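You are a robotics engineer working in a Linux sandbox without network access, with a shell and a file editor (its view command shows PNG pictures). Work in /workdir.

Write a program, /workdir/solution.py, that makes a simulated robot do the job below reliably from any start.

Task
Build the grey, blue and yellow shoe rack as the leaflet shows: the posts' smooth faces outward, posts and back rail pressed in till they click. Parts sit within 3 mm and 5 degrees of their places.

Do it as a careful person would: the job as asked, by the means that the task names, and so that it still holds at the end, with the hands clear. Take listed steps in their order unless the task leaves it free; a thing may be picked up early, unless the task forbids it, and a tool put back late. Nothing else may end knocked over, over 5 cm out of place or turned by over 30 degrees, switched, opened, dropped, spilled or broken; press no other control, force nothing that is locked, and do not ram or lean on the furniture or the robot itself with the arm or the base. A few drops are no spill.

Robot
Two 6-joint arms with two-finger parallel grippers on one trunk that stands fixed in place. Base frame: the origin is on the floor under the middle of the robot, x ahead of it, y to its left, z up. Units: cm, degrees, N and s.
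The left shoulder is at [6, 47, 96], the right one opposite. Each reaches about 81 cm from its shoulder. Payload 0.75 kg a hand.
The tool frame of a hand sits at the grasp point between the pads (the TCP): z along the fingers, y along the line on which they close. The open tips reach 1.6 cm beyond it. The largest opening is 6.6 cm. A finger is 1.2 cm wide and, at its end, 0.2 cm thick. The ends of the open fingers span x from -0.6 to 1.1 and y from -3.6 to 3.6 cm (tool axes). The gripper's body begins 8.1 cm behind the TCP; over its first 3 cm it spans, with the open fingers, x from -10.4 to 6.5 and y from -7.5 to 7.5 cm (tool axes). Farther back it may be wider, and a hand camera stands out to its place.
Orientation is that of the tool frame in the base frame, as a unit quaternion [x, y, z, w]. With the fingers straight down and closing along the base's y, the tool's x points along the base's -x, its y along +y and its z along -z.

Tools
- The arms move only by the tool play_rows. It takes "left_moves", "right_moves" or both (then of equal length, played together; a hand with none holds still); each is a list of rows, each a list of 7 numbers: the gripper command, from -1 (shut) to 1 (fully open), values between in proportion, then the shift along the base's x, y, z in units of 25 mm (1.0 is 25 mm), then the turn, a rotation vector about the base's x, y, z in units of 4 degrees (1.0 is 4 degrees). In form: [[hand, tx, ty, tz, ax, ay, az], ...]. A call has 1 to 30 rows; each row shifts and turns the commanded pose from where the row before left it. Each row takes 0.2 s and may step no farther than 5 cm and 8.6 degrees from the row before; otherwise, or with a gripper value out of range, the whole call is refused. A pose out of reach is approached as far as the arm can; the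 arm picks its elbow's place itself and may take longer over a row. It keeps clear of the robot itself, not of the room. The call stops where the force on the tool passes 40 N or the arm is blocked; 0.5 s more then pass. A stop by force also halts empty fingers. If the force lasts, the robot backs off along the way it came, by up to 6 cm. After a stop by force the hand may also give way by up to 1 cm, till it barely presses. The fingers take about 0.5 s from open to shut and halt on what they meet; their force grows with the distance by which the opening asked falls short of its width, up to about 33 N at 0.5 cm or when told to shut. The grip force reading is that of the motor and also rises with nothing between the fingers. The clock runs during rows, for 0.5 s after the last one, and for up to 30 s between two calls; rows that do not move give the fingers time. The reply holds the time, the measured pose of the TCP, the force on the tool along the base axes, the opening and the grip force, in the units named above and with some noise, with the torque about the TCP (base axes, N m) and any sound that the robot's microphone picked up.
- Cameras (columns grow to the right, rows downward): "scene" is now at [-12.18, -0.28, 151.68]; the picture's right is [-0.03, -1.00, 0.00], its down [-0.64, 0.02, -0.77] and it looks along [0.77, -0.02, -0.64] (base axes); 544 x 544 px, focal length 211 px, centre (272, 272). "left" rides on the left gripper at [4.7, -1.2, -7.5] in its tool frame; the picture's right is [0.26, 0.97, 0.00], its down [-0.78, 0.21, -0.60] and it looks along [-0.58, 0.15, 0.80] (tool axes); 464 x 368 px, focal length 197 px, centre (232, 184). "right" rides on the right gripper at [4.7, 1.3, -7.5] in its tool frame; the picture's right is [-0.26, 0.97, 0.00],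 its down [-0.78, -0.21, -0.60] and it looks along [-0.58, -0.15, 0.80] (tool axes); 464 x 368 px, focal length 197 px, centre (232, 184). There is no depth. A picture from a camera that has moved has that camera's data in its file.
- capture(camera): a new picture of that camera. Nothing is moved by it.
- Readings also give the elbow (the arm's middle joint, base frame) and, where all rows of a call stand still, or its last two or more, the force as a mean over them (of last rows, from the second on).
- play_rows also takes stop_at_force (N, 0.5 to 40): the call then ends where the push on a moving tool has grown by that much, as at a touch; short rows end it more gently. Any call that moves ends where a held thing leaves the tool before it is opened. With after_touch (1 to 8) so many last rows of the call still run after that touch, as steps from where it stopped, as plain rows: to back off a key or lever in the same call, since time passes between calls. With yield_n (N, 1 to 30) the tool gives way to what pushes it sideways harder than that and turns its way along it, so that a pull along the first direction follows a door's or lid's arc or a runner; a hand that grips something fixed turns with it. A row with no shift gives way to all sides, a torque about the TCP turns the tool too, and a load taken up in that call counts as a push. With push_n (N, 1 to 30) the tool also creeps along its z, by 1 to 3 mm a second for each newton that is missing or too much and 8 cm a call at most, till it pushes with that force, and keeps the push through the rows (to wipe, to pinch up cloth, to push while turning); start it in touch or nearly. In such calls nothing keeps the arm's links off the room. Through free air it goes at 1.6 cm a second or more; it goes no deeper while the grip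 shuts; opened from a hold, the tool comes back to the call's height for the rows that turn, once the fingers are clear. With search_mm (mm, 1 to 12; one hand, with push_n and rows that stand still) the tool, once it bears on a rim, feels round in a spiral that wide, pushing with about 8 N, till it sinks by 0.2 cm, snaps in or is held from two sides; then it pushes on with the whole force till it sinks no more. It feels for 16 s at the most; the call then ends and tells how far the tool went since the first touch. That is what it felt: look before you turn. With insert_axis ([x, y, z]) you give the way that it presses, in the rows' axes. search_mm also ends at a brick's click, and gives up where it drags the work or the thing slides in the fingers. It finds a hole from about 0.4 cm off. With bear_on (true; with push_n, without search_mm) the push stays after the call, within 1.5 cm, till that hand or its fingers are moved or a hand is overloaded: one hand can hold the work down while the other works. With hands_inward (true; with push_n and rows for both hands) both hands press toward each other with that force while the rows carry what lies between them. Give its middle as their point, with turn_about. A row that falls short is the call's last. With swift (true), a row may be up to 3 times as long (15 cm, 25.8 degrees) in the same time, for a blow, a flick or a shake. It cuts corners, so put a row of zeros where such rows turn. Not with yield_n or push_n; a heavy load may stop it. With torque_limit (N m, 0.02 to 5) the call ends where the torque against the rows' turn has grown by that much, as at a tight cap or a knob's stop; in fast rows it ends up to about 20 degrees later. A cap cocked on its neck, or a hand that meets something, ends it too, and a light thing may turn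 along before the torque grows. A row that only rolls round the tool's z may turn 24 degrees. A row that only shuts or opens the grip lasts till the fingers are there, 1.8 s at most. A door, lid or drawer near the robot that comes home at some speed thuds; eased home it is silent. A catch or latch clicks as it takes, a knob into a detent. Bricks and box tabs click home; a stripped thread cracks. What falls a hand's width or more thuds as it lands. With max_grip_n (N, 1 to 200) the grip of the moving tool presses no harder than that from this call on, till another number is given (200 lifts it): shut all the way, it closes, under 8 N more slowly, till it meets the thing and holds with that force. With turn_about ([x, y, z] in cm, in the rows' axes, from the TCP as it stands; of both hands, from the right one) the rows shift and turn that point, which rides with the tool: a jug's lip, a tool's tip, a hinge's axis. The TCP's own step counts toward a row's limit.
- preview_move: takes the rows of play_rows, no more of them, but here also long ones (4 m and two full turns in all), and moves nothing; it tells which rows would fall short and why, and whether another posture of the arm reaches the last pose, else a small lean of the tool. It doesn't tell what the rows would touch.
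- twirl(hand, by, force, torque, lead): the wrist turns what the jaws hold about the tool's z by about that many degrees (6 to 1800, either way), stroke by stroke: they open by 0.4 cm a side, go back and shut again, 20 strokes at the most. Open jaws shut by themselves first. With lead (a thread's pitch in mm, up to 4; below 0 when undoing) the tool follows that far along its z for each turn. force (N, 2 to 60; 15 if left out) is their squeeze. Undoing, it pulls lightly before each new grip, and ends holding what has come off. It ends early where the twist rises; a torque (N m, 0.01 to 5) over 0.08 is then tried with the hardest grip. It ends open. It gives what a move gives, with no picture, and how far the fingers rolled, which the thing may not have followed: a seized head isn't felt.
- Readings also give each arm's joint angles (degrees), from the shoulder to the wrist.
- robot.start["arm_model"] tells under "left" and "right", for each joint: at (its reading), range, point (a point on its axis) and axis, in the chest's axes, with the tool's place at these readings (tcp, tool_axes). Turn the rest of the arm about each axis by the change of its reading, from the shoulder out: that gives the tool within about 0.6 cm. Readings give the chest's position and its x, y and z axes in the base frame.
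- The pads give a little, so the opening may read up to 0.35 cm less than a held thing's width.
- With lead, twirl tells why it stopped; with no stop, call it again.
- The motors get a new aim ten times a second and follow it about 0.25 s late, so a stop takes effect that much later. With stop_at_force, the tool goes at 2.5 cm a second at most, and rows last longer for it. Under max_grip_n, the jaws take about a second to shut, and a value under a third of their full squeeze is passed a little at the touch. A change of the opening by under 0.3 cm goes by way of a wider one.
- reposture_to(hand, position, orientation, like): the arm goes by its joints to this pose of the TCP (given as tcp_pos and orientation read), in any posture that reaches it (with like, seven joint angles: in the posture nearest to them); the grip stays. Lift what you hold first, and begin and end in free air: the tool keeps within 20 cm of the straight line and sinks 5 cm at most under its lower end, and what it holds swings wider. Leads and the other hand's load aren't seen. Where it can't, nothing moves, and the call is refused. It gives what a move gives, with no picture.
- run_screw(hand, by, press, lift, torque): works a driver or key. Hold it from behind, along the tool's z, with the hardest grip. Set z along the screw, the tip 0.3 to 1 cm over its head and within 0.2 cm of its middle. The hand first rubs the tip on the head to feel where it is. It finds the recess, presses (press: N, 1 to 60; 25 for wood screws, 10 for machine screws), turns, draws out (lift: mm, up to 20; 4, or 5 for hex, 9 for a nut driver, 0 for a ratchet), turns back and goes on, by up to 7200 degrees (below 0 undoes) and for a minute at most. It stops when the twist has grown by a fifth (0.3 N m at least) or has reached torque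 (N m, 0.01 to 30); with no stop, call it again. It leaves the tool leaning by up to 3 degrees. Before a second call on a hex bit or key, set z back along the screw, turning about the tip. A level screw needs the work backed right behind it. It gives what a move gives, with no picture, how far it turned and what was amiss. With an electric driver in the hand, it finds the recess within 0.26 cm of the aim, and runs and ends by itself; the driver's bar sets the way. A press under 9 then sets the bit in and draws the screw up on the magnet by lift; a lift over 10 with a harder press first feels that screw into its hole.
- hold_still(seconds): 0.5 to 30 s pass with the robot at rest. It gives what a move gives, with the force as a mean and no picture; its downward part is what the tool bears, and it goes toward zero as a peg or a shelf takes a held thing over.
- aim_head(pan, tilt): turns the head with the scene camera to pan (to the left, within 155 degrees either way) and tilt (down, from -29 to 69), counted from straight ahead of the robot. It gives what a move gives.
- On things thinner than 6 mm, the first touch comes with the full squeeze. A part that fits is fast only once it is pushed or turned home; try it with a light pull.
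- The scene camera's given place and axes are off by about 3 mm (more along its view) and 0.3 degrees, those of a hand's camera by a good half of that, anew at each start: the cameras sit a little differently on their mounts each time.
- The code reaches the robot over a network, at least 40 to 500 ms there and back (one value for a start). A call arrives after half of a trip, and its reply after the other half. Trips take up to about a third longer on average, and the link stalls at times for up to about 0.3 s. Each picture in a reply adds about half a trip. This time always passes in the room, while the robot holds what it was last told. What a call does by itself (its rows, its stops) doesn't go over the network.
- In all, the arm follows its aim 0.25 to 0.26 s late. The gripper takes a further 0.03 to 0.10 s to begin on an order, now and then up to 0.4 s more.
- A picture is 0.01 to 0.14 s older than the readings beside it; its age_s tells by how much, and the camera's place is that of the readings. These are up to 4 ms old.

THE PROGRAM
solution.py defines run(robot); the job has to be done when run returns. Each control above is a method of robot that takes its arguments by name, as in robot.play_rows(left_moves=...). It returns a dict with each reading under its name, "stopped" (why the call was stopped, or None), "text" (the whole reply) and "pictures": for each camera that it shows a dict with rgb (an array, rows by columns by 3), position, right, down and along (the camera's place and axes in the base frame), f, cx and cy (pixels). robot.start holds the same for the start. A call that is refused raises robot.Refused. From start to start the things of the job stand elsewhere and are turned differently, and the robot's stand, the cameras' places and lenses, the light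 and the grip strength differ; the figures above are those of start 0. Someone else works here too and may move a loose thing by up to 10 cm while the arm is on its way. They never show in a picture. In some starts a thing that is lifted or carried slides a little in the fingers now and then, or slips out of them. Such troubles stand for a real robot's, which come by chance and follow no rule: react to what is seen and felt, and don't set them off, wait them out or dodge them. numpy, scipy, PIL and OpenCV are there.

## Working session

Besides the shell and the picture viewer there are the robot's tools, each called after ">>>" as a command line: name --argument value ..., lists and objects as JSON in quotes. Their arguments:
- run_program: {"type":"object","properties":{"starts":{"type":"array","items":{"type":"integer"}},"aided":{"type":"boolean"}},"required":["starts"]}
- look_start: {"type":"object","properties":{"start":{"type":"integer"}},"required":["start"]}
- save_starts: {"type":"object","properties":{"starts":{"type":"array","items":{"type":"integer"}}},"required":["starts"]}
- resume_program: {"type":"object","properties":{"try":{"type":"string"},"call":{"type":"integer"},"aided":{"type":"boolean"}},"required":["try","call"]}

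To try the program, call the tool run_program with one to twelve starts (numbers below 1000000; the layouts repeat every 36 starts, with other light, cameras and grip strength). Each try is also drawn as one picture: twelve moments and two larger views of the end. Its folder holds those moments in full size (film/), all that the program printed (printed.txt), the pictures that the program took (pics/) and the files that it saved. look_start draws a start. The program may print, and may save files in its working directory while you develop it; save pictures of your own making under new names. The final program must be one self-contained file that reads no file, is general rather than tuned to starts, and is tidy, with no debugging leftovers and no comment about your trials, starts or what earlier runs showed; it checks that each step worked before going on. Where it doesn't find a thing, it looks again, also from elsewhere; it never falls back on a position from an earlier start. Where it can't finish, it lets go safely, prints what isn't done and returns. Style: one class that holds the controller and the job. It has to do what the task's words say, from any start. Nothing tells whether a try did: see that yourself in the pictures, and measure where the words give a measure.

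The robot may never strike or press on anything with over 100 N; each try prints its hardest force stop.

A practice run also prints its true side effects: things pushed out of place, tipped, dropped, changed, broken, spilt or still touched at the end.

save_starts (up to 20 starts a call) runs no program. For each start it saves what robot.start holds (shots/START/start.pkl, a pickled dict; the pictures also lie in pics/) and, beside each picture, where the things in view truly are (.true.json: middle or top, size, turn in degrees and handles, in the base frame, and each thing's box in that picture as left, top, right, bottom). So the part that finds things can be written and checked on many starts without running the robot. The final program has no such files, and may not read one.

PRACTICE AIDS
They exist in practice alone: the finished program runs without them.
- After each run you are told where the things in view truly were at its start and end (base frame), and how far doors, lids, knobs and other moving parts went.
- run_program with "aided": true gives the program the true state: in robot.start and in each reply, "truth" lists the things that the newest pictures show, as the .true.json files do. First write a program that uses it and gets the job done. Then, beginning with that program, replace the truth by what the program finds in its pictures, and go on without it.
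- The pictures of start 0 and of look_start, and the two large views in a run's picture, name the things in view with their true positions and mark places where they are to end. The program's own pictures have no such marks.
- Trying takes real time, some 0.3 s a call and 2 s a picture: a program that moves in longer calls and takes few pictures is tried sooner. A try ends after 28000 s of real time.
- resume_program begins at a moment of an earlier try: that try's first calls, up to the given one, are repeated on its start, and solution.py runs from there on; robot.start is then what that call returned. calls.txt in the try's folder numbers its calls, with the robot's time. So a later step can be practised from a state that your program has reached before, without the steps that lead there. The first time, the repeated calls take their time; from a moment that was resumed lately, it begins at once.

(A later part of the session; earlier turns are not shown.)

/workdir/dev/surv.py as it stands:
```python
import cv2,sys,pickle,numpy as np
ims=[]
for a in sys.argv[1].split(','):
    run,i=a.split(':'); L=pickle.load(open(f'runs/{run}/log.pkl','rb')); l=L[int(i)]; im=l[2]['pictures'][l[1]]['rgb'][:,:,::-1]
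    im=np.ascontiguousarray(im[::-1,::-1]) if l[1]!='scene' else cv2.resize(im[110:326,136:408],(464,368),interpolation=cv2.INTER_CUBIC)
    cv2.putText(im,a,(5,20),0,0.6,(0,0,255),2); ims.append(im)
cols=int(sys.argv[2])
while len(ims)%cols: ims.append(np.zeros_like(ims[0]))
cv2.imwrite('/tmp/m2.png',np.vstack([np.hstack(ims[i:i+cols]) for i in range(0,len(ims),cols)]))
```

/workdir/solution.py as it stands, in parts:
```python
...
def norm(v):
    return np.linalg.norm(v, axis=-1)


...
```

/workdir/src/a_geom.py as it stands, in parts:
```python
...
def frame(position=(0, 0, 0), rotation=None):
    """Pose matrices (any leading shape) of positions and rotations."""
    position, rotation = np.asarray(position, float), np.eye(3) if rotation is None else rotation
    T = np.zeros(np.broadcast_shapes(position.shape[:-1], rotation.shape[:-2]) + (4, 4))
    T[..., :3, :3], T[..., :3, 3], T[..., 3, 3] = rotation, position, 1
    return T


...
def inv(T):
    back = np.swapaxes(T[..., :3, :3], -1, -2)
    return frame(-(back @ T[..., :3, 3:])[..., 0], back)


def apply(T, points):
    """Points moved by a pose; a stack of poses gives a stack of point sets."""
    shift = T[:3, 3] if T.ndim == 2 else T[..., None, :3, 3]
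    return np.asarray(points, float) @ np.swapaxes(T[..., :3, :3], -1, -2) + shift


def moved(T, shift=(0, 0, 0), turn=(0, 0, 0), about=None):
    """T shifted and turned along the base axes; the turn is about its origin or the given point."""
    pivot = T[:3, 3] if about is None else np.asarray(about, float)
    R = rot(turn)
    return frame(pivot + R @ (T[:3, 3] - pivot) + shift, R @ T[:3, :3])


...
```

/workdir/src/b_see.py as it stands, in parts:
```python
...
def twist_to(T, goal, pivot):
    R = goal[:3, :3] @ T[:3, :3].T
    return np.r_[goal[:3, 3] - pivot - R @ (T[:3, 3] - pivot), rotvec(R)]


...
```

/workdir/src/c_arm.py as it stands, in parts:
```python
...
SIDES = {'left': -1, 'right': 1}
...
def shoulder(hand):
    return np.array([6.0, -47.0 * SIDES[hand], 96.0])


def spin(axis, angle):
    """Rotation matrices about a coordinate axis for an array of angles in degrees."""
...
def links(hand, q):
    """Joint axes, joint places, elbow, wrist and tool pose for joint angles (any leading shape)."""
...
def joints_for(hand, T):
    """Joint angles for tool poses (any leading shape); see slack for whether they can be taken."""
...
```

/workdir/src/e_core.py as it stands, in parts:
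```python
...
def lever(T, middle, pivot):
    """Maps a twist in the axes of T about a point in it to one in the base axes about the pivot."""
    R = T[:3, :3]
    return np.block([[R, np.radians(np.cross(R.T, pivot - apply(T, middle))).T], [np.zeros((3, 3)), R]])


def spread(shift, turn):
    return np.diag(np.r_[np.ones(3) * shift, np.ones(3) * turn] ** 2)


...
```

```bash
cd /workdir; cat > dev/fake.py <<'EOF'
"""kinematic dry run with stale pictures: catches coding errors before using the simulator"""
import sys,pickle,json,numpy as np,os
G={}; exec(compile(open('/workdir/solution.py').read(),'solution.py','exec'),G)
Rot=G['Rotation']
class Fake:
    class Refused(Exception): pass
    def __init__(s,n):
        s.start=pickle.load(open(f'/workdir/shots/{n}/start.pkl','rb')); s.start['truth']=json.load(open(f'/workdir/shots/{n}/pics/000_scene.true.json'))['things']
        s.r={k:v for k,v in s.start.items() if k!='pictures'}; s.r['stopped']=None; s.r['text']=''
        s.mount={h:G['inv'](s.T(h))@G['camera_pose'](s.start['pictures'][h]) for h in ('left','right')}
    def T(s,h): return G['frame'](s.r[h+'_tcp_pos'],Rot.from_quat(s.r[h+'_orientation']).as_matrix())
    def play_rows(s,**k):
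        for h in ('left','right'):
            for row in k.get(h+'_moves',[]):
                assert np.linalg.norm(row[1:4])<=2 and np.linalg.norm(row[4:])<=2.15,row
                T=G['moved'](s.T(h),2.5*np.array(row[1:4]),4*np.array(row[4:]))
                s.r[h+'_tcp_pos']=T[:3,3]; s.r[h+'_orientation']=Rot.from_matrix(T[:3,:3]).as_quat(); s.r[h+'_width']=max((row[0]+1)*3.3,0.6); s.r['time_s']+=0.2
        return dict(s.r)
    def aim_head(s,**k): return dict(s.r)
    def hold_still(s,**k): return dict(s.r)
    def capture(s,camera):
        p=dict(s.start['pictures'][camera])
        if camera!='scene':
            C=s.T(camera)@s.mount[camera]; p.update(position=C[:3,3],right=C[:3,0],down=C[:3,1],along=C[:3,2])
        return {'pictures':{camera:p},'truth':[]}
if __name__=='__main__':
    os.makedirs('/tmp/fake',exist_ok=True); os.chdir('/tmp/fake')
    G['run'](Fake(int(sys.argv[1])))
EOF
time python3 dev/fake.py 3
```

```text
left [ 0.14  0.65  0.58  1.35  1.69 -1.55]
right [-0.12  0.07  0.47 -0.17  3.05  0.09]
cpu 37 s, 181 calls, time 122
real	0m22.007s
user	0m37.210s
sys	0m0.236s
```

>>> run_program --starts '[3,5,34]' --aided true

```text
start 3: the program ran to its end; ended at 223 s after 183 calls; force stops 0; side effects: none; picture: runs/014_start3/film.png
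truly, at the start (base frame, cm): grey rack shelf middle [45.0, -10.0, 75.7], turned 84.0 degrees; grey corner post middle [34.1, -32.2, 83.1], turned -89.0 degrees; grey corner post middle [34.3, -41.2, 83.1], turned -89.0 degrees; grey side post middle [34.1, 9.6, 83.1], turned -89.0 degrees; grey side post middle [33.9, 18.6, 83.1], turned -89.0 degrees; blue rack shelf middle [40.2, 28.9, 88.0], turned 1.0 degrees; blue corner post middle [45.1, -32.0, 83.1], turned -89.0 degrees; blue corner post middle [45.3, -41.0, 83.1], turned -89.0 degrees; blue side post middle [45.1, 9.9, 83.1], turned -89.0 degrees; blue side post middle [44.9, 18.9, 83.1], turned -89.0 degrees; yellow rack shelf middle [42.1, -52.1, 88.0], turned 1.0 degrees; yellow back rail middle [55.9, -37.8, 77.9], turned -89.0 degrees; rack parts board middle [45.1, -11.5, 76.9], turned -89.0 degrees; green football shirt middle [39.6, 44.7, 77.0], its own corners (two of the hem, then the upper outer ends) [[36.1, 45.8, 74.1], [37.1, 51.6, 74.2], [35.2, 47.9, 76.3], [43.1, 44.7, 74.1]], the middle of its top edge [43.0, 51.1, 74.2], 21% lying open
truly, at the end (base frame, cm): grey rack shelf middle [45.0, -10.0, 75.7], turned 84.0 degrees; grey corner post middle [34.1, -32.2, 83.1], turned -89.0 degrees; grey corner post middle [34.3, -41.2, 83.1], turned -89.0 degrees; grey side post middle [34.1, 9.6, 83.1], turned -89.0 degrees; grey side post middle [33.9, 18.6, 83.1], turned -89.0 degrees; blue rack shelf middle [40.2, 28.9, 88.0], turned 1.0 degrees; blue corner post middle [45.1, -32.0, 83.1], turned -89.0 degrees; blue corner post middle [45.3, -41.0, 83.1], turned -89.0 degrees; blue side post middle [45.1, 9.9, 83.1], turned -89.0 degrees; blue side post middle [44.9, 18.9, 83.1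], turned -89.0 degrees; yellow rack shelf middle [42.1, -52.1, 88.0], turned 1.0 degrees; yellow back rail middle [55.9, -37.8, 77.9], turned -89.0 degrees; green football shirt middle [39.6, 44.7, 77.0], its own corners (two of the hem, then the upper outer ends) [[36.1, 45.8, 74.1], [37.1, 51.6, 74.2], [35.2, 47.9, 76.3], [43.1, 44.7, 74.1]], the middle of its top edge [43.0, 51.1, 74.2], 21% lying open
left [ 1.16  0.57 -0.8  -3.15  0.33 -0.79]
right [ 0.67  0.36 -0.66 -1.41  0.63  0.86]
cpu 20 s, 183 calls, time 222

start 5: the program ran to its end; ended at 213 s after 182 calls; force stops 0; side effects: none; picture: runs/014_start5/film.png
truly, at the start (base frame, cm): grey rack shelf middle [45.5, 4.9, 75.7], turned -85.0 degrees; grey corner post middle [33.9, -17.4, 83.1], turned -90.0 degrees; grey corner post middle [33.9, -26.4, 83.1], turned -90.0 degrees; grey side post middle [35.0, 24.4, 83.1], turned -90.0 degrees; grey side post middle [35.0, 33.4, 83.1], turned -90.0 degrees; blue rack shelf middle [41.5, 43.5, 88.0], turned 0.0 degrees; blue corner post middle [44.9, -17.4, 83.1], turned -90.0 degrees; blue corner post middle [43.9, -33.3, 82.9], turned -128.0 degrees; blue side post middle [46.0, 24.4, 83.1], turned -90.0 degrees; blue side post middle [46.0, 33.4, 83.1], turned -90.0 degrees; yellow rack shelf middle [41.5, -37.5, 88.0], turned 0.0 degrees; yellow back rail middle [61.7, -30.2, 76.7], turned 89.0 degrees; rack parts board middle [45.5, 3.0, 76.9], turned -90.0 degrees; green football shirt middle [39.6, 59.7, 77.0], its own corners (two of the hem, then the upper outer ends) [[36.1, 60.8, 74.1], [37.1, 66.6, 74.2], [35.2, 62.9, 76.3], [43.1, 59.7, 74.1]], the middle of its top edge [43.0, 66.0, 74.2], 21% lying open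; shoe rack leaflet middle [78.3, 28.9, 87.3], turned -90.0 degrees
truly, at the end (base frame, cm): grey rack shelf middle [45.5, 4.9, 75.7], turned -85.0 degrees; grey corner post middle [33.9, -17.4, 83.1], turned -90.0 degrees; grey corner post middle [33.9, -26.4, 83.1], turned -90.0 degrees; grey side post middle [35.0, 24.4, 83.1], turned -90.0 degrees; grey side post middle [35.0, 33.4, 83.1], turned -90.0 degrees; blue rack shelf middle [41.5, 43.5, 88.0], turned 0.0 degrees; blue corner post middle [44.9, -17.4, 83.1], turned -90.0 degrees; blue corner post middle [43.9, -33.3, 82.9], turned -128.0 degrees; blue side post middle [46.0, 24.4, 83.1], turned -90.0 degrees; blue side post middle [46.0, 33.4, 83.1], turned -90.0 degrees; yellow rack shelf middle [41.5, -37.5, 88.0], turned 0.0 degrees; yellow back rail middle [61.7, -30.2, 76.7], turned 89.0 degrees; green football shirt middle [39.6, 59.7, 77.0], its own corners (two of the hem, then the upper outer ends) [[36.1, 60.8, 74.1], [37.1, 66.6, 74.2], [35.2, 62.9, 76.3], [43.1, 59.7, 74.1]], the middle of its top edge [43.0, 66.0, 74.2], 21% lying open
left [-0.86 -0.02 -0.19  1.68  0.7  -1.61]
right [-0.08 -0.68  0.93  0.85 -0.98  2.41]
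cpu 20 s, 182 calls, time 213

start 34: the program ran to its end; ended at 207 s after 181 calls; force stops 0; side effects: none; picture: runs/014_start34/film.png
truly, at the start (base frame, cm): grey rack shelf middle [44.1, 5.2, 75.7], turned -92.0 degrees; grey corner post middle [31.2, -14.8, 83.1], turned -92.0 degrees; grey corner post middle [30.9, -23.8, 83.1], turned -92.0 degrees; grey side post middle [34.0, 27.0, 83.1], turned -92.0 degrees; grey side post middle [34.4, 36.0, 83.1], turned -92.0 degrees; blue rack shelf middle [41.3, 45.8, 88.0], turned -2.0 degrees; blue corner post middle [42.2, -15.2, 83.1], turned -92.0 degrees; blue corner post middle [33.4, -30.2, 76.8], turned 88.0 degrees; blue side post middle [45.0, 26.5, 83.1], turned -92.0 degrees; blue side post middle [45.4, 35.5, 83.1], turned -92.0 degrees; yellow rack shelf middle [38.0, -35.1, 88.0], turned -2.0 degrees; yellow back rail middle [52.7, -21.7, 77.9], turned -92.0 degrees; rack parts board middle [43.6, 5.2, 76.9], turned -92.0 degrees
truly, at the end (base frame, cm): grey rack shelf middle [44.1, 5.2, 75.7], turned -92.0 degrees; grey corner post middle [31.2, -14.8, 83.1], turned -92.0 degrees; grey corner post middle [30.9, -23.8, 83.1], turned -92.0 degrees; grey side post middle [34.0, 27.0, 83.1], turned -92.0 degrees; grey side post middle [34.4, 36.0, 83.1], turned -92.0 degrees; blue rack shelf middle [41.3, 45.8, 88.0], turned -2.0 degrees; blue corner post middle [42.2, -15.2, 83.1], turned -92.0 degrees; blue corner post middle [33.4, -30.2, 76.8], turned 88.0 degrees; blue side post middle [45.0, 26.5, 83.1], turned -92.0 degrees; blue side post middle [45.4, 35.5, 83.1], turned -92.0 degrees; yellow rack shelf middle [38.0, -35.1, 88.0], turned -2.0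 degrees; yellow back rail middle [52.7, -21.7, 77.9], turned -92.0 degrees; green football shirt middle [34.6, 59.7, 77.0], its own corners (two of the hem, then the upper outer ends) [[31.1, 60.8, 74.1], [32.1, 66.6, 74.2], [30.2, 62.9, 76.3], [38.1, 59.7, 74.1]], the middle of its top edge [38.0, 66.0, 74.2], 21% lying open
left [ 0.05 -0.42  0.7   1.02 -1.27 -0.89]
right [ 0.29 -0.4   0.46 -0.65 -0.53  0.01]
cpu 21 s, 181 calls, time 206
```

```bash
cd /workdir; cat > dev/armfit.py <<'EOF'
import pickle,sys,glob
exec(''.join(open(f).read() for f in sorted(glob.glob('/workdir/src/*.py'))))
np.set_printoptions(precision=2,suppress=True,linewidth=190)
def load(run):
    L=pickle.load(open(f'/workdir/runs/{run}/log.pkl','rb')); out=[]
    for e in L['seen']:
        if e['cam']=='scene': continue
        q,side,w,held=e['arms'][e['cam']]; T=links(e['cam'],q).T; p=T[:3,3]
        A=np.zeros((6,6)); b=np.zeros(6); n=0
        for s in e['sights']:
            if s['support']<0.6 or s['count']<30: continue
            Tw=L['things'][s['name']]@inv(s['T'])@e['T']@inv(e['mount'])   # tool pose according to this body
            y=twist_to(T,Tw,p); M=lever(frame(p),np.zeros(3),s['pivot'])
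            I=np.linalg.inv(np.eye(6)+s['info']@spread(.03,.1))@s['info']; I=M.T@I@M; A+=I; b+=I@y; n+=s['count']
        if n<150: continue
        out.append(Rec(h=e['cam'],q=q,side=side,y=np.linalg.solve(A,b),C=np.linalg.inv(A),T=T,n=e['n']))
    return out,L
def torque(h,q,m_hand=0.9,c=(-1.0,0,-11),m_fore=0.75,m_up=0.8):
    a=links(h,q); t=np.zeros(6)
    for m,p,k in ((m_hand,apply(a.T,c),6),(m_fore,(a.elbow+a.wrist)/2,3),(m_up,0.3*shoulder(h)+0.7*a.elbow,2)):
        t[:k]+=np.sum(a.axes*np.cross(p-a.places,(0,0,-m*0.098)),1)[:k]
    return t
def jac(h,q):
    a=links(h,q); return np.vstack([np.radians(np.cross(a.axes,a.T[:3,3]-a.places)).T,a.axes.T])
if __name__=='__main__':
  for run in sys.argv[1:]:
    D,L=load(run)
    print(run,len(D),'support',np.percentile([s['support'] for e in L['seen'] for s in e['sights'] if s['count']>30],[5,25,50,75]),'arrival err rms',np.std([e['next'] for e in L['seen'] if 'next' in e],0))
    for h in SIDES:
        d=[x for x in D if x.h==h]
        E=np.array([np.linalg.solve(jac(h,x.q),x.y) for x in d])
        print(h,len(d),'mean',E.mean(0),'sd',E.std(0),'meas sd',np.sqrt(np.median([np.diag(x.C) for x in d],0)))
EOF
python3 dev/armfit.py 014_start3 014_start5 014_start34
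```

```text
014_start3 86 support [0.76 0.85 0.9  0.94] arrival err rms [0.5  0.69 0.95 1.57 0.9  1.77]
left 43 mean [ 1.17  0.66 -0.97 -3.12  0.41 -0.78] sd [0.22 0.33 0.7  0.39 0.3  0.46] meas sd [0.05 0.06 0.05 0.11 0.13 0.08]
right 43 mean [ 0.71  0.2  -0.66 -1.36  0.72  0.84] sd [0.25 0.26 0.41 0.26 0.22 0.38] meas sd [0.06 0.06 0.05 0.13 0.14 0.09]
014_start5 86 support [0.78 0.87 0.92 0.96] arrival err rms [0.36 0.64 0.91 1.   0.91 1.04]
left 43 mean [-0.94 -0.02 -0.11  1.8   0.61 -1.68] sd [0.19 0.28 0.43 0.36 0.26 0.39] meas sd [0.06 0.06 0.05 0.13 0.15 0.11]
right 43 mean [-0.04 -0.72  0.96  0.93 -0.95  2.44] sd [0.2  0.4  0.76 0.25 0.37 0.38] meas sd [0.06 0.07 0.06 0.14 0.16 0.09]
014_start34 86 support [0.62 0.77 0.85 0.91] arrival err rms [0.43 0.69 0.95 1.56 0.69 1.65]
left 43 mean [ 0.02 -0.48  0.7   1.05 -1.25 -0.87] sd [0.26 0.23 0.43 0.39 0.35 0.45] meas sd [0.06 0.08 0.06 0.14 0.19 0.11]
right 43 mean [ 0.27 -0.49  0.5  -0.59 -0.47 -0.05] sd [0.21 0.2  0.38 0.17 0.25 0.23] meas sd [0.05 0.05 0.05 0.11 0.14 0.08]
```

```bash
cd /workdir; cat > /tmp/a2.py <<'EOF'
import sys; sys.argv=sys.argv[:1]
exec(open('/workdir/dev/armfit.py').read().split("if __name__")[0])
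R={r:load(r)[0] for r in ('014_start3','014_start5','014_start34')}
def fitit(d,feats,show=False):
    X=[];Y=[];W=[]
    for x in d:
        J=jac(x.h,x.q); Ji=np.linalg.inv(J); cols=[np.eye(6)]; sd=[np.full(6,3.)]
        cols.append(Ji@lever(x.T,np.array([4.7,0,-7.5]),x.T[:3,3])); sd.append(np.r_[.17,.17,.17,.2,.2,.2])
        cols.append(Ji@lever(np.eye(4),np.array([45,0,80.]),x.T[:3,3])); sd.append(np.r_[.3,.3,.1,.1,.1,.3])
        t=torque(x.h,x.q)
        F={'tau':(t,2.),'side':(x.side,.5),'sgn':(np.tanh(t/0.05),.5),'lin':((x.q-np.mean([e.q for e in d],0))/57,1.),'s':(np.sin(np.radians(x.q)),1),'c':(np.cos(np.radians(x.q)),1)}
        for f in feats: cols.append(np.diag(F[f][0])); sd.append(np.full(6,F[f][1]))
        X.append(np.hstack(cols)); Y.append(Ji@x.y); W.append(np.linalg.inv(Ji@x.C@Ji.T+np.eye(6)*0.1**2))
    sd=np.concatenate(sd); A=np.diag(1/sd**2)+sum(x.T@w@x for x,w in zip(X,W)); b=sum(x.T@w@y for x,w,y in zip(X,W,Y)); p=np.linalg.solve(A,b)
    res=np.array([y-x@p for x,y in zip(X,Y)])
    return p,res
for feats in ([],['tau'],['side'],['tau','side'],['tau','side','sgn'],['tau','side','sgn','lin'],['tau','side','sgn','s','c']):
    out=[fitit([x for x in D if x.h==h],feats) for D in R.values() for h in SIDES]
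    print(feats,np.sqrt(np.mean([r.var(0) for p,r in out],0)))
feats=['tau','side','sgn']
for D in R.values():
    for h in SIDES:
        p,res=fitit([x for x in D if x.h==h],feats); print(h[0],'off',p[:6],'tau',p[18:24],'side',p[24:30],'sgn',p[30:36])
import matplotlib
EOF
python3 /tmp/a2.py
```

```text
[] [0.11 0.14 0.23 0.2  0.19 0.22]
['tau'] [0.11 0.14 0.22 0.19 0.18 0.22]
['side'] [0.11 0.14 0.23 0.2  0.19 0.22]
['tau', 'side'] [0.11 0.14 0.22 0.19 0.18 0.22]
['tau', 'side', 'sgn'] [0.11 0.14 0.22 0.19 0.18 0.22]
['tau', 'side', 'sgn', 'lin'] [0.11 0.13 0.21 0.19 0.17 0.22]
['tau', 'side', 'sgn', 's', 'c'] [0.11 0.13 0.21 0.19 0.17 0.21]
l off [ 1.02  0.18  0.6  -3.07  0.07 -0.9 ] tau [ 0.    0.   -0.23  0.2   0.33 -0.42] side [ 0.01 -0.03 -0.04 -0.04 -0.02 -0.04] sgn [ 0.    0.01  0.02  0.01 -0.05  0.02]
r off [ 0.59 -0.06 -0.85 -1.5   0.66  0.73] tau [0.   0.01 0.14 0.17 0.25 0.31] side [ 0.   -0.01 -0.02 -0.05 -0.02 -0.04] sgn [ 0.   -0.   -0.02  0.05 -0.05 -0.03]
l off [-0.79 -0.2   0.11  1.72  0.74 -1.46] tau [ 0.    0.01 -0.03  0.11  0.14  0.13] side [-0.   -0.01 -0.01  0.01 -0.01  0.02] sgn [ 0.   -0.01  0.   -0.01 -0.02 -0.02]
r off [-0.08 -0.56  0.56  0.86 -0.84  2.41] tau [ 0.    0.02 -0.02  0.11  0.22  0.34] side [ 0.   -0.02 -0.02 -0.01 -0.01  0.01] sgn [ 0.   -0.02  0.02 -0.   -0.03 -0.06]
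l off [-0.22  0.13 -0.    1.19 -1.25 -1.26] tau [ 0.   -0.   -0.01  0.08 -0.   -0.41] side [ 0.01  0.   -0.02 -0.   -0.02 -0.01] sgn [ 0.    0.   -0.    0.01 -0.03  0.02]
r off [ 0.27 -0.32  0.38 -0.73 -0.7   0.03] tau [ 0.    0.01  0.   -0.08  0.25 -0.2 ] side [ 0.01 -0.01 -0.    0.    0.01 -0.02] sgn [ 0.   -0.01  0.01  0.06 -0.    0.02]Traceback (most recent call last):
  File "/tmp/a2.py", line 24, in <module>
    import matplotlib
ModuleNotFoundError: No module named 'matplotlib'
```

```bash
cd /workdir; cat > /tmp/a3.py <<'EOF'
import sys; sys.argv=sys.argv[:1]
exec(open('/workdir/dev/armfit.py').read().split("if __name__")[0])
R={r:load(r)[0] for r in ('014_start3','014_start5','014_start34')}
def fitit(d,feats,noise=0.1):
    X=[];Y=[];W=[];Js=[]
    for x in d:
        J=jac(x.h,x.q); a=links(x.h,x.q); p=x.T[:3,3]; t=torque(x.h,x.q)
        fore=frame(a.elbow,np.column_stack([np.cross(a.axes[1],a.axes[3]),a.axes[1],a.axes[3]]))
        wr=frame(a.wrist,np.column_stack([np.cross(a.axes[4],a.axes[5]),a.axes[4],a.axes[5]]))
        up=frame(shoulder(x.h),spin(2,SIDES[x.h]*x.q[0])@spin(1,x.q[1]))
        big=np.r_[.5,.5,.5,1,1,1]
        F={'off':(J,np.full(6,3.)),'mount':(lever(x.T,np.array([4.7,0,-7.5]),p),np.r_[.17,.17,.17,.2,.2,.2]),'world':(lever(np.eye(4),np.array([45,0,80.]),p),np.r_[.3,.3,.1,.1,.1,.3]),
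           'tool':(lever(x.T,np.zeros(3),p),big*2),'base':(lever(np.eye(4),shoulder(x.h),p),big),'fore':(lever(fore,np.zeros(3),p),big),'wr':(lever(wr,np.zeros(3),p),big),'up':(lever(up,np.zeros(3),p),big),
           'tau':(J*t,np.full(6,2.)),'side':(J*x.side,np.full(6,.5)),'sgn':(J*np.tanh(t/0.05),np.full(6,.5))}
        X.append(np.hstack([F[f][0] for f in feats])); sd=np.concatenate([F[f][1] for f in feats]); Y.append(x.y); W.append(np.linalg.inv(x.C+J@J.T*noise**2)); Js.append(J)
    A=np.diag(1/sd**2)+sum(x.T@w@x for x,w in zip(X,W)); b=sum(x.T@w@y for x,w,y in zip(X,W,Y)); p=np.linalg.solve(A,b)
    res=np.array([y-x@p for x,y in zip(X,Y)])
    return p,res,np.array([np.linalg.solve(J,r) for J,r in zip(Js,res)])
for feats in (['off'],['off','mount'],['off','mount','world'],['off','tool','world'],['off','mount','base'],['off','tool','base','fore','wr','up'],['off','tool','base','fore','wr','up','tau','side','sgn']):
    out=[fitit([x for x in D if x.h==h],feats) for D in R.values() for h in SIDES]
    print(feats,np.sqrt(np.mean([r.var(0) for p,r,j in out],0)),np.sqrt(np.mean([j.var(0) for p,r,j in out],0)))
feats=['off','tool','base','tau']
for D in R.values():
    for h in SIDES:
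        d=[x for x in D if x.h==h]
        p,res,j=fitit(d,feats); print(h[0],*[(f,p[6*i:6*i+6].round(2).tolist()) for i,f in enumerate(feats)])
for a,b,ra,rb in zip(d,d[1:],res,res[1:]):
    if norm(a.q-b.q)<8: print(b.q-a.q, rb-ra)
EOF
python3 /tmp/a3.py
```

```text
['off'] [0.15 0.15 0.1  0.16 0.15 0.11] [0.22 0.29 0.54 0.31 0.3  0.39]
['off', 'mount'] [0.07 0.06 0.07 0.13 0.13 0.11] [0.12 0.15 0.25 0.23 0.21 0.26]
['off', 'mount', 'world'] [0.05 0.05 0.06 0.13 0.11 0.1 ] [0.11 0.14 0.23 0.2  0.19 0.22]
['off', 'tool', 'world'] [0.05 0.05 0.06 0.13 0.11 0.1 ] [0.11 0.14 0.23 0.2  0.19 0.22]
['off', 'mount', 'base'] [0.05 0.05 0.06 0.13 0.11 0.1 ] [0.11 0.14 0.23 0.2  0.19 0.22]
['off', 'tool', 'base', 'fore', 'wr', 'up'] [0.05 0.05 0.06 0.13 0.11 0.1 ] [0.11 0.13 0.21 0.18 0.18 0.21]
['off', 'tool', 'base', 'fore', 'wr', 'up', 'tau', 'side', 'sgn'] [0.05 0.05 0.06 0.12 0.1  0.09] [0.11 0.13 0.2  0.18 0.17 0.21]
l ('off', [0.86, 0.2, 0.01, -3.0, 0.06, -0.63]) ('tool', [0.2, -0.22, -0.01, 0.11, 0.0, 0.28]) ('base', [-0.03, -0.23, -0.02, 0.15, -0.16, -0.1]) ('tau', [0.0, 0.0, -0.07, 0.24, 0.13, -0.36])
r ('off', [0.45, -0.23, -0.65, -1.55, 0.71, 0.5]) ('tool', [0.2, -0.05, -0.12, 0.06, -0.05, 0.22]) ('base', [0.0, 0.23, -0.15, 0.01, 0.22, 0.05]) ('tau', [0.0, 0.01, 0.07, 0.21, -0.01, -0.24])
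l ('off', [-0.64, -0.21, 0.22, 1.69, 0.76, -1.01]) ('tool', [-0.1, 0.13, 0.02, -0.07, 0.09, 0.45]) ('base', [0.16, 0.06, -0.03, -0.06, 0.08, 0.07]) ('tau', [0.0, 0.0, -0.06, 0.05, 0.08, -0.1])
r ('off', [-0.06, -0.76, 0.54, 0.87, -0.8, 1.69]) ('tool', [-0.04, -0.22, -0.09, 0.03, -0.05, 0.75]) ('base', [-0.06, -0.12, -0.08, -0.18, 0.16, -0.01]) ('tau', [0.0, 0.02, -0.03, -0.11, 0.05, -0.55])
l ('off', [-0.23, 0.08, -0.19, 1.24, -1.24, -0.88]) ('tool', [0.07, -0.02, -0.1, -0.02, -0.2, 0.39]) ('base', [-0.25, 0.2, -0.03, 0.11, -0.04, 0.03]) ('tau', [0.0, -0.0, 0.03, 0.02, -0.16, -0.23])
r ('off', [0.25, 0.08, 0.48, -0.78, -0.78, 0.03]) ('tool', [-0.09, 0.11, 0.01, -0.01, -0.0, 0.01]) ('base', [-0.05, -0.05, 0.17, 0.42, -0.21, 0.03]) ('tau', [0.0, 0.01, 0.01, 0.52, 0.38, 0.12])
[-2.13 -1.71  1.64  1.78 -2.23  1.77] [-0.01  0.02 -0.01 -0.02 -0.03  0.01]
[-1.95 -1.34 -2.35  1.65 -2.02  2.14] [-0.02 -0.03 -0.1  -0.03 -0.17 -0.06]
[-2.19 -1.72  1.15  2.3  -1.44 -2.26] [ 0.08 -0.01  0.03 -0.07 -0.13 -0.03]
[ 2.08  1.9   1.83 -1.89 -1.95  1.93] [-0.01  0.02  0.08  0.01 -0.08  0.03]
[ 2.22 -1.59  1.09 -1.8  -1.78 -1.87] [-0.02  0.01 -0.    0.02  0.01  0.02]
[-2.31  2.03 -1.69 -1.72  2.22 -1.96] [-0.02 -0.02 -0.02 -0.02 -0.01 -0.01]
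[ 2.19  1.89 -1.3   1.55  1.77 -1.04] [ 0.08  0.04 -0.02 -0.02  0.1  -0.12]
[ 2.02  1.45 -1.15 -1.93  2.   -1.94] [-0.02  0.02 -0.   -0.03 -0.03 -0.  ]
[ 1.72 -2.25  1.34 -1.29 -1.92  1.  ] [ 0.03  0.01 -0.02  0.01  0.01  0.02]
```

```bash
cd /workdir; cat > /tmp/a4.py <<'EOF'
import sys; sys.argv=sys.argv[:1]
exec(open('/workdir/dev/armfit.py').read().split("if __name__")[0])
def tool(r,h): return frame(r[h+'_tcp_pos'],Rotation.from_quat(r[h+'_orientation']).as_matrix())
for run in ('014_start3','014_start5','014_start34'):
    L=pickle.load(open(f'/workdir/runs/{run}/log.pkl','rb')); st=pickle.load(open(f'/workdir/shots/{run.split("start")[1]}/start.pkl','rb'))
    sides={e['n']:e['arms'] for e in L['seen']}
    for h in SIDES:
        C=tool(st,h); rows=[]
        for i,(name,k,r) in enumerate(L['calls']):
            if name=='play_rows' and h+'_moves' in k:
                for row in k[h+'_moves']: C=moved(C,2.5*np.array(row[1:4]),4*np.array(row[4:]))
                if extra:=[l for l in r['text'].split('\n') if not l.startswith(('left','right','chest','head','time'))]: print(i,extra)
                if i+2 in sides:
                    q=joints_for(h,tool(r,h)); rows.append((C,q,sides[i+2][h][1],sides[i+2][h][0]))
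        X=[];Y=[]
        for C,q,side,q2 in rows:
            Ji=np.linalg.inv(jac(h,q)); R=C[:3,:3]
            X.append(np.hstack([np.diag(side),np.diag(torque(h,q)),Ji@block_diag(np.eye(3),R)])); Y.append(joints_for(h,C)-q)
        X=np.vstack(X);Y=np.concatenate(Y); p=np.linalg.solve(X.T@X+1e-3*np.eye(18),X.T@Y); res=(Y-X@p).reshape(-1,6)
        print(run,h,'fric',p[:6],'tau',p[6:12],'off',p[12:],'res',res.std(0),'creep',np.std([r[3]-r[1] for r in rows],0))
EOF
python3 /tmp/a4.py 2>&1 | cut -c1-260 | head -40
```

```text
014_start3 left fric [0.27 0.83 0.53 0.2  0.13 0.32] tau [ 0.   -0.08 -0.19 -0.88 -1.85 -0.23] off [-0.1   0.24 -0.65 -1.34  0.93 -0.15] res [0.11 0.19 0.41 0.36 0.3  0.41] creep [0.15 0.34 0.67 0.34 0.43 0.48]
014_start3 right fric [0.35 0.65 0.49 0.19 0.12 0.41] tau [ 0.   -0.16 -0.13 -0.7  -0.47  0.35] off [-0.04  0.01 -0.81  0.98  0.76  0.01] res [0.14 0.18 0.23 0.19 0.24 0.26] creep [0.14 0.12 0.19 0.21 0.13 0.3 ]
014_start5 left fric [0.33 0.67 0.55 0.21 0.17 0.37] tau [ 0.   -0.12 -0.17 -0.69 -0.72 -2.55] off [-0.13  0.08 -0.78 -0.59  1.16 -0.1 ] res [0.15 0.21 0.26 0.22 0.22 0.33] creep [0.13 0.19 0.32 0.18 0.25 0.26]
014_start5 right fric [0.27 0.74 0.4  0.18 0.12 0.27] tau [ 0.   -0.12 -0.17 -0.9  -0.7  -1.08] off [-0.09 -0.13 -0.91  1.18  0.9   0.01] res [0.1  0.16 0.23 0.23 0.23 0.28] creep [0.09 0.11 0.2  0.13 0.11 0.11]
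014_start34 left fric [0.3  0.68 0.44 0.18 0.17 0.26] tau [ 0.   -0.16 -0.1  -0.58 -0.61 -0.92] off [ 0.02 -0.09 -0.69 -0.75  0.85  0.03] res [0.14 0.23 0.29 0.23 0.22 0.24] creep [0.1  0.17 0.31 0.09 0.15 0.18]
014_start34 right fric [0.24 0.74 0.48 0.28 0.19 0.47] tau [ 0.   -0.14 -0.17 -0.52 -0.39 -1.28] off [-0.13 -0.2  -1.15  1.34  0.8   0.08] res [0.13 0.24 0.45 0.23 0.29 0.24] creep [0.08 0.12 0.24 0.18 0.15 0.24]
```

```bash
cd /workdir; cat dev/e4.py; grep -h "grip" runs/010_start3/printed.txt runs/010_start5/printed.txt; python3 dev/surv.py 010_start3:0,010_start3:1,010_start3:2,010_start3:3,010_start3:4,010_start3:5 3
```

```text
def study(x, h, tag):
    o = 'left' if h == 'right' else 'right'
    sg = 1 if h == 'right' else -1
    T = np.array([40, -6 * sg, 108.]); u = np.array([0, sg, 0.]); c = T + 6.3 * u
    H = rx(90 * sg) @ DOWN
    x.jmove(h, T, H)
    d = np.array([1, 0, 0.])
    for roll in (90, 45, 0, -45, -90, -135, -180):
        R = H @ rz(roll * sg)
        x.move(h, T, R)
        x.view(o, c - 17 * d, c, u, tag + '%d' % roll, j=True)
        x.view(o, c - 10.5 * d + 6 * u, c + 6 * u, u, tag + '%d_low' % roll)
        x.view(o, c - 18 * d + 2 * u, c + 2 * u, u, tag + '%d_far' % roll)
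    x.move(h, T, H @ rz(-90 * sg))
    e = T + 14 * u
    x.view(o, e + 12 * u - 8 * d, e, (0, 0, 1), tag + 'bottom', j=True)
    x.view(o, e + 11 * u, e, (0, 0, 1), tag + 'bottom', j=True)
    x.move(h, T, H)
    x.shot(o, tag + 'bottom')
def run(robot):
    x = X(robot)
    if robot.start['left_tcp_pos'][1] < 9.5:
        R = rz(45) @ DOWN
        x.move('left', [20, 25, 112], DOWN)
        x.move('right', [34.9, -33.0, 100], R, grip=0.0)
        x.move('right', [34.9, -33.0, 89.0], R)
        x.grip('right', -1)
        x.move('right', [34.9, -33.0, 94], R, step=1)
        x.move('right', [34.9, -33.0, 110], R)
        x.move('right', [34.9, -20, 110], DOWN)
        study(x, 'right', 'cp')
    else:
        x.move('right', [20, -25, 112], DOWN)
        x.move('left', [35, 24.4, 100], DOWN, grip=0.0)
        x.move('left', [35, 24.4, 89], DOWN)
        x.grip('left', -1)
        x.move('left', [35, 24.4, 94], DOWN, step=1)
        x.move('left', [35, 20, 110], DOWN)
        study(x, 'left', 'sp')
    x.save()
grip right 0.6 21.0
grip left 0.64 26.1
```

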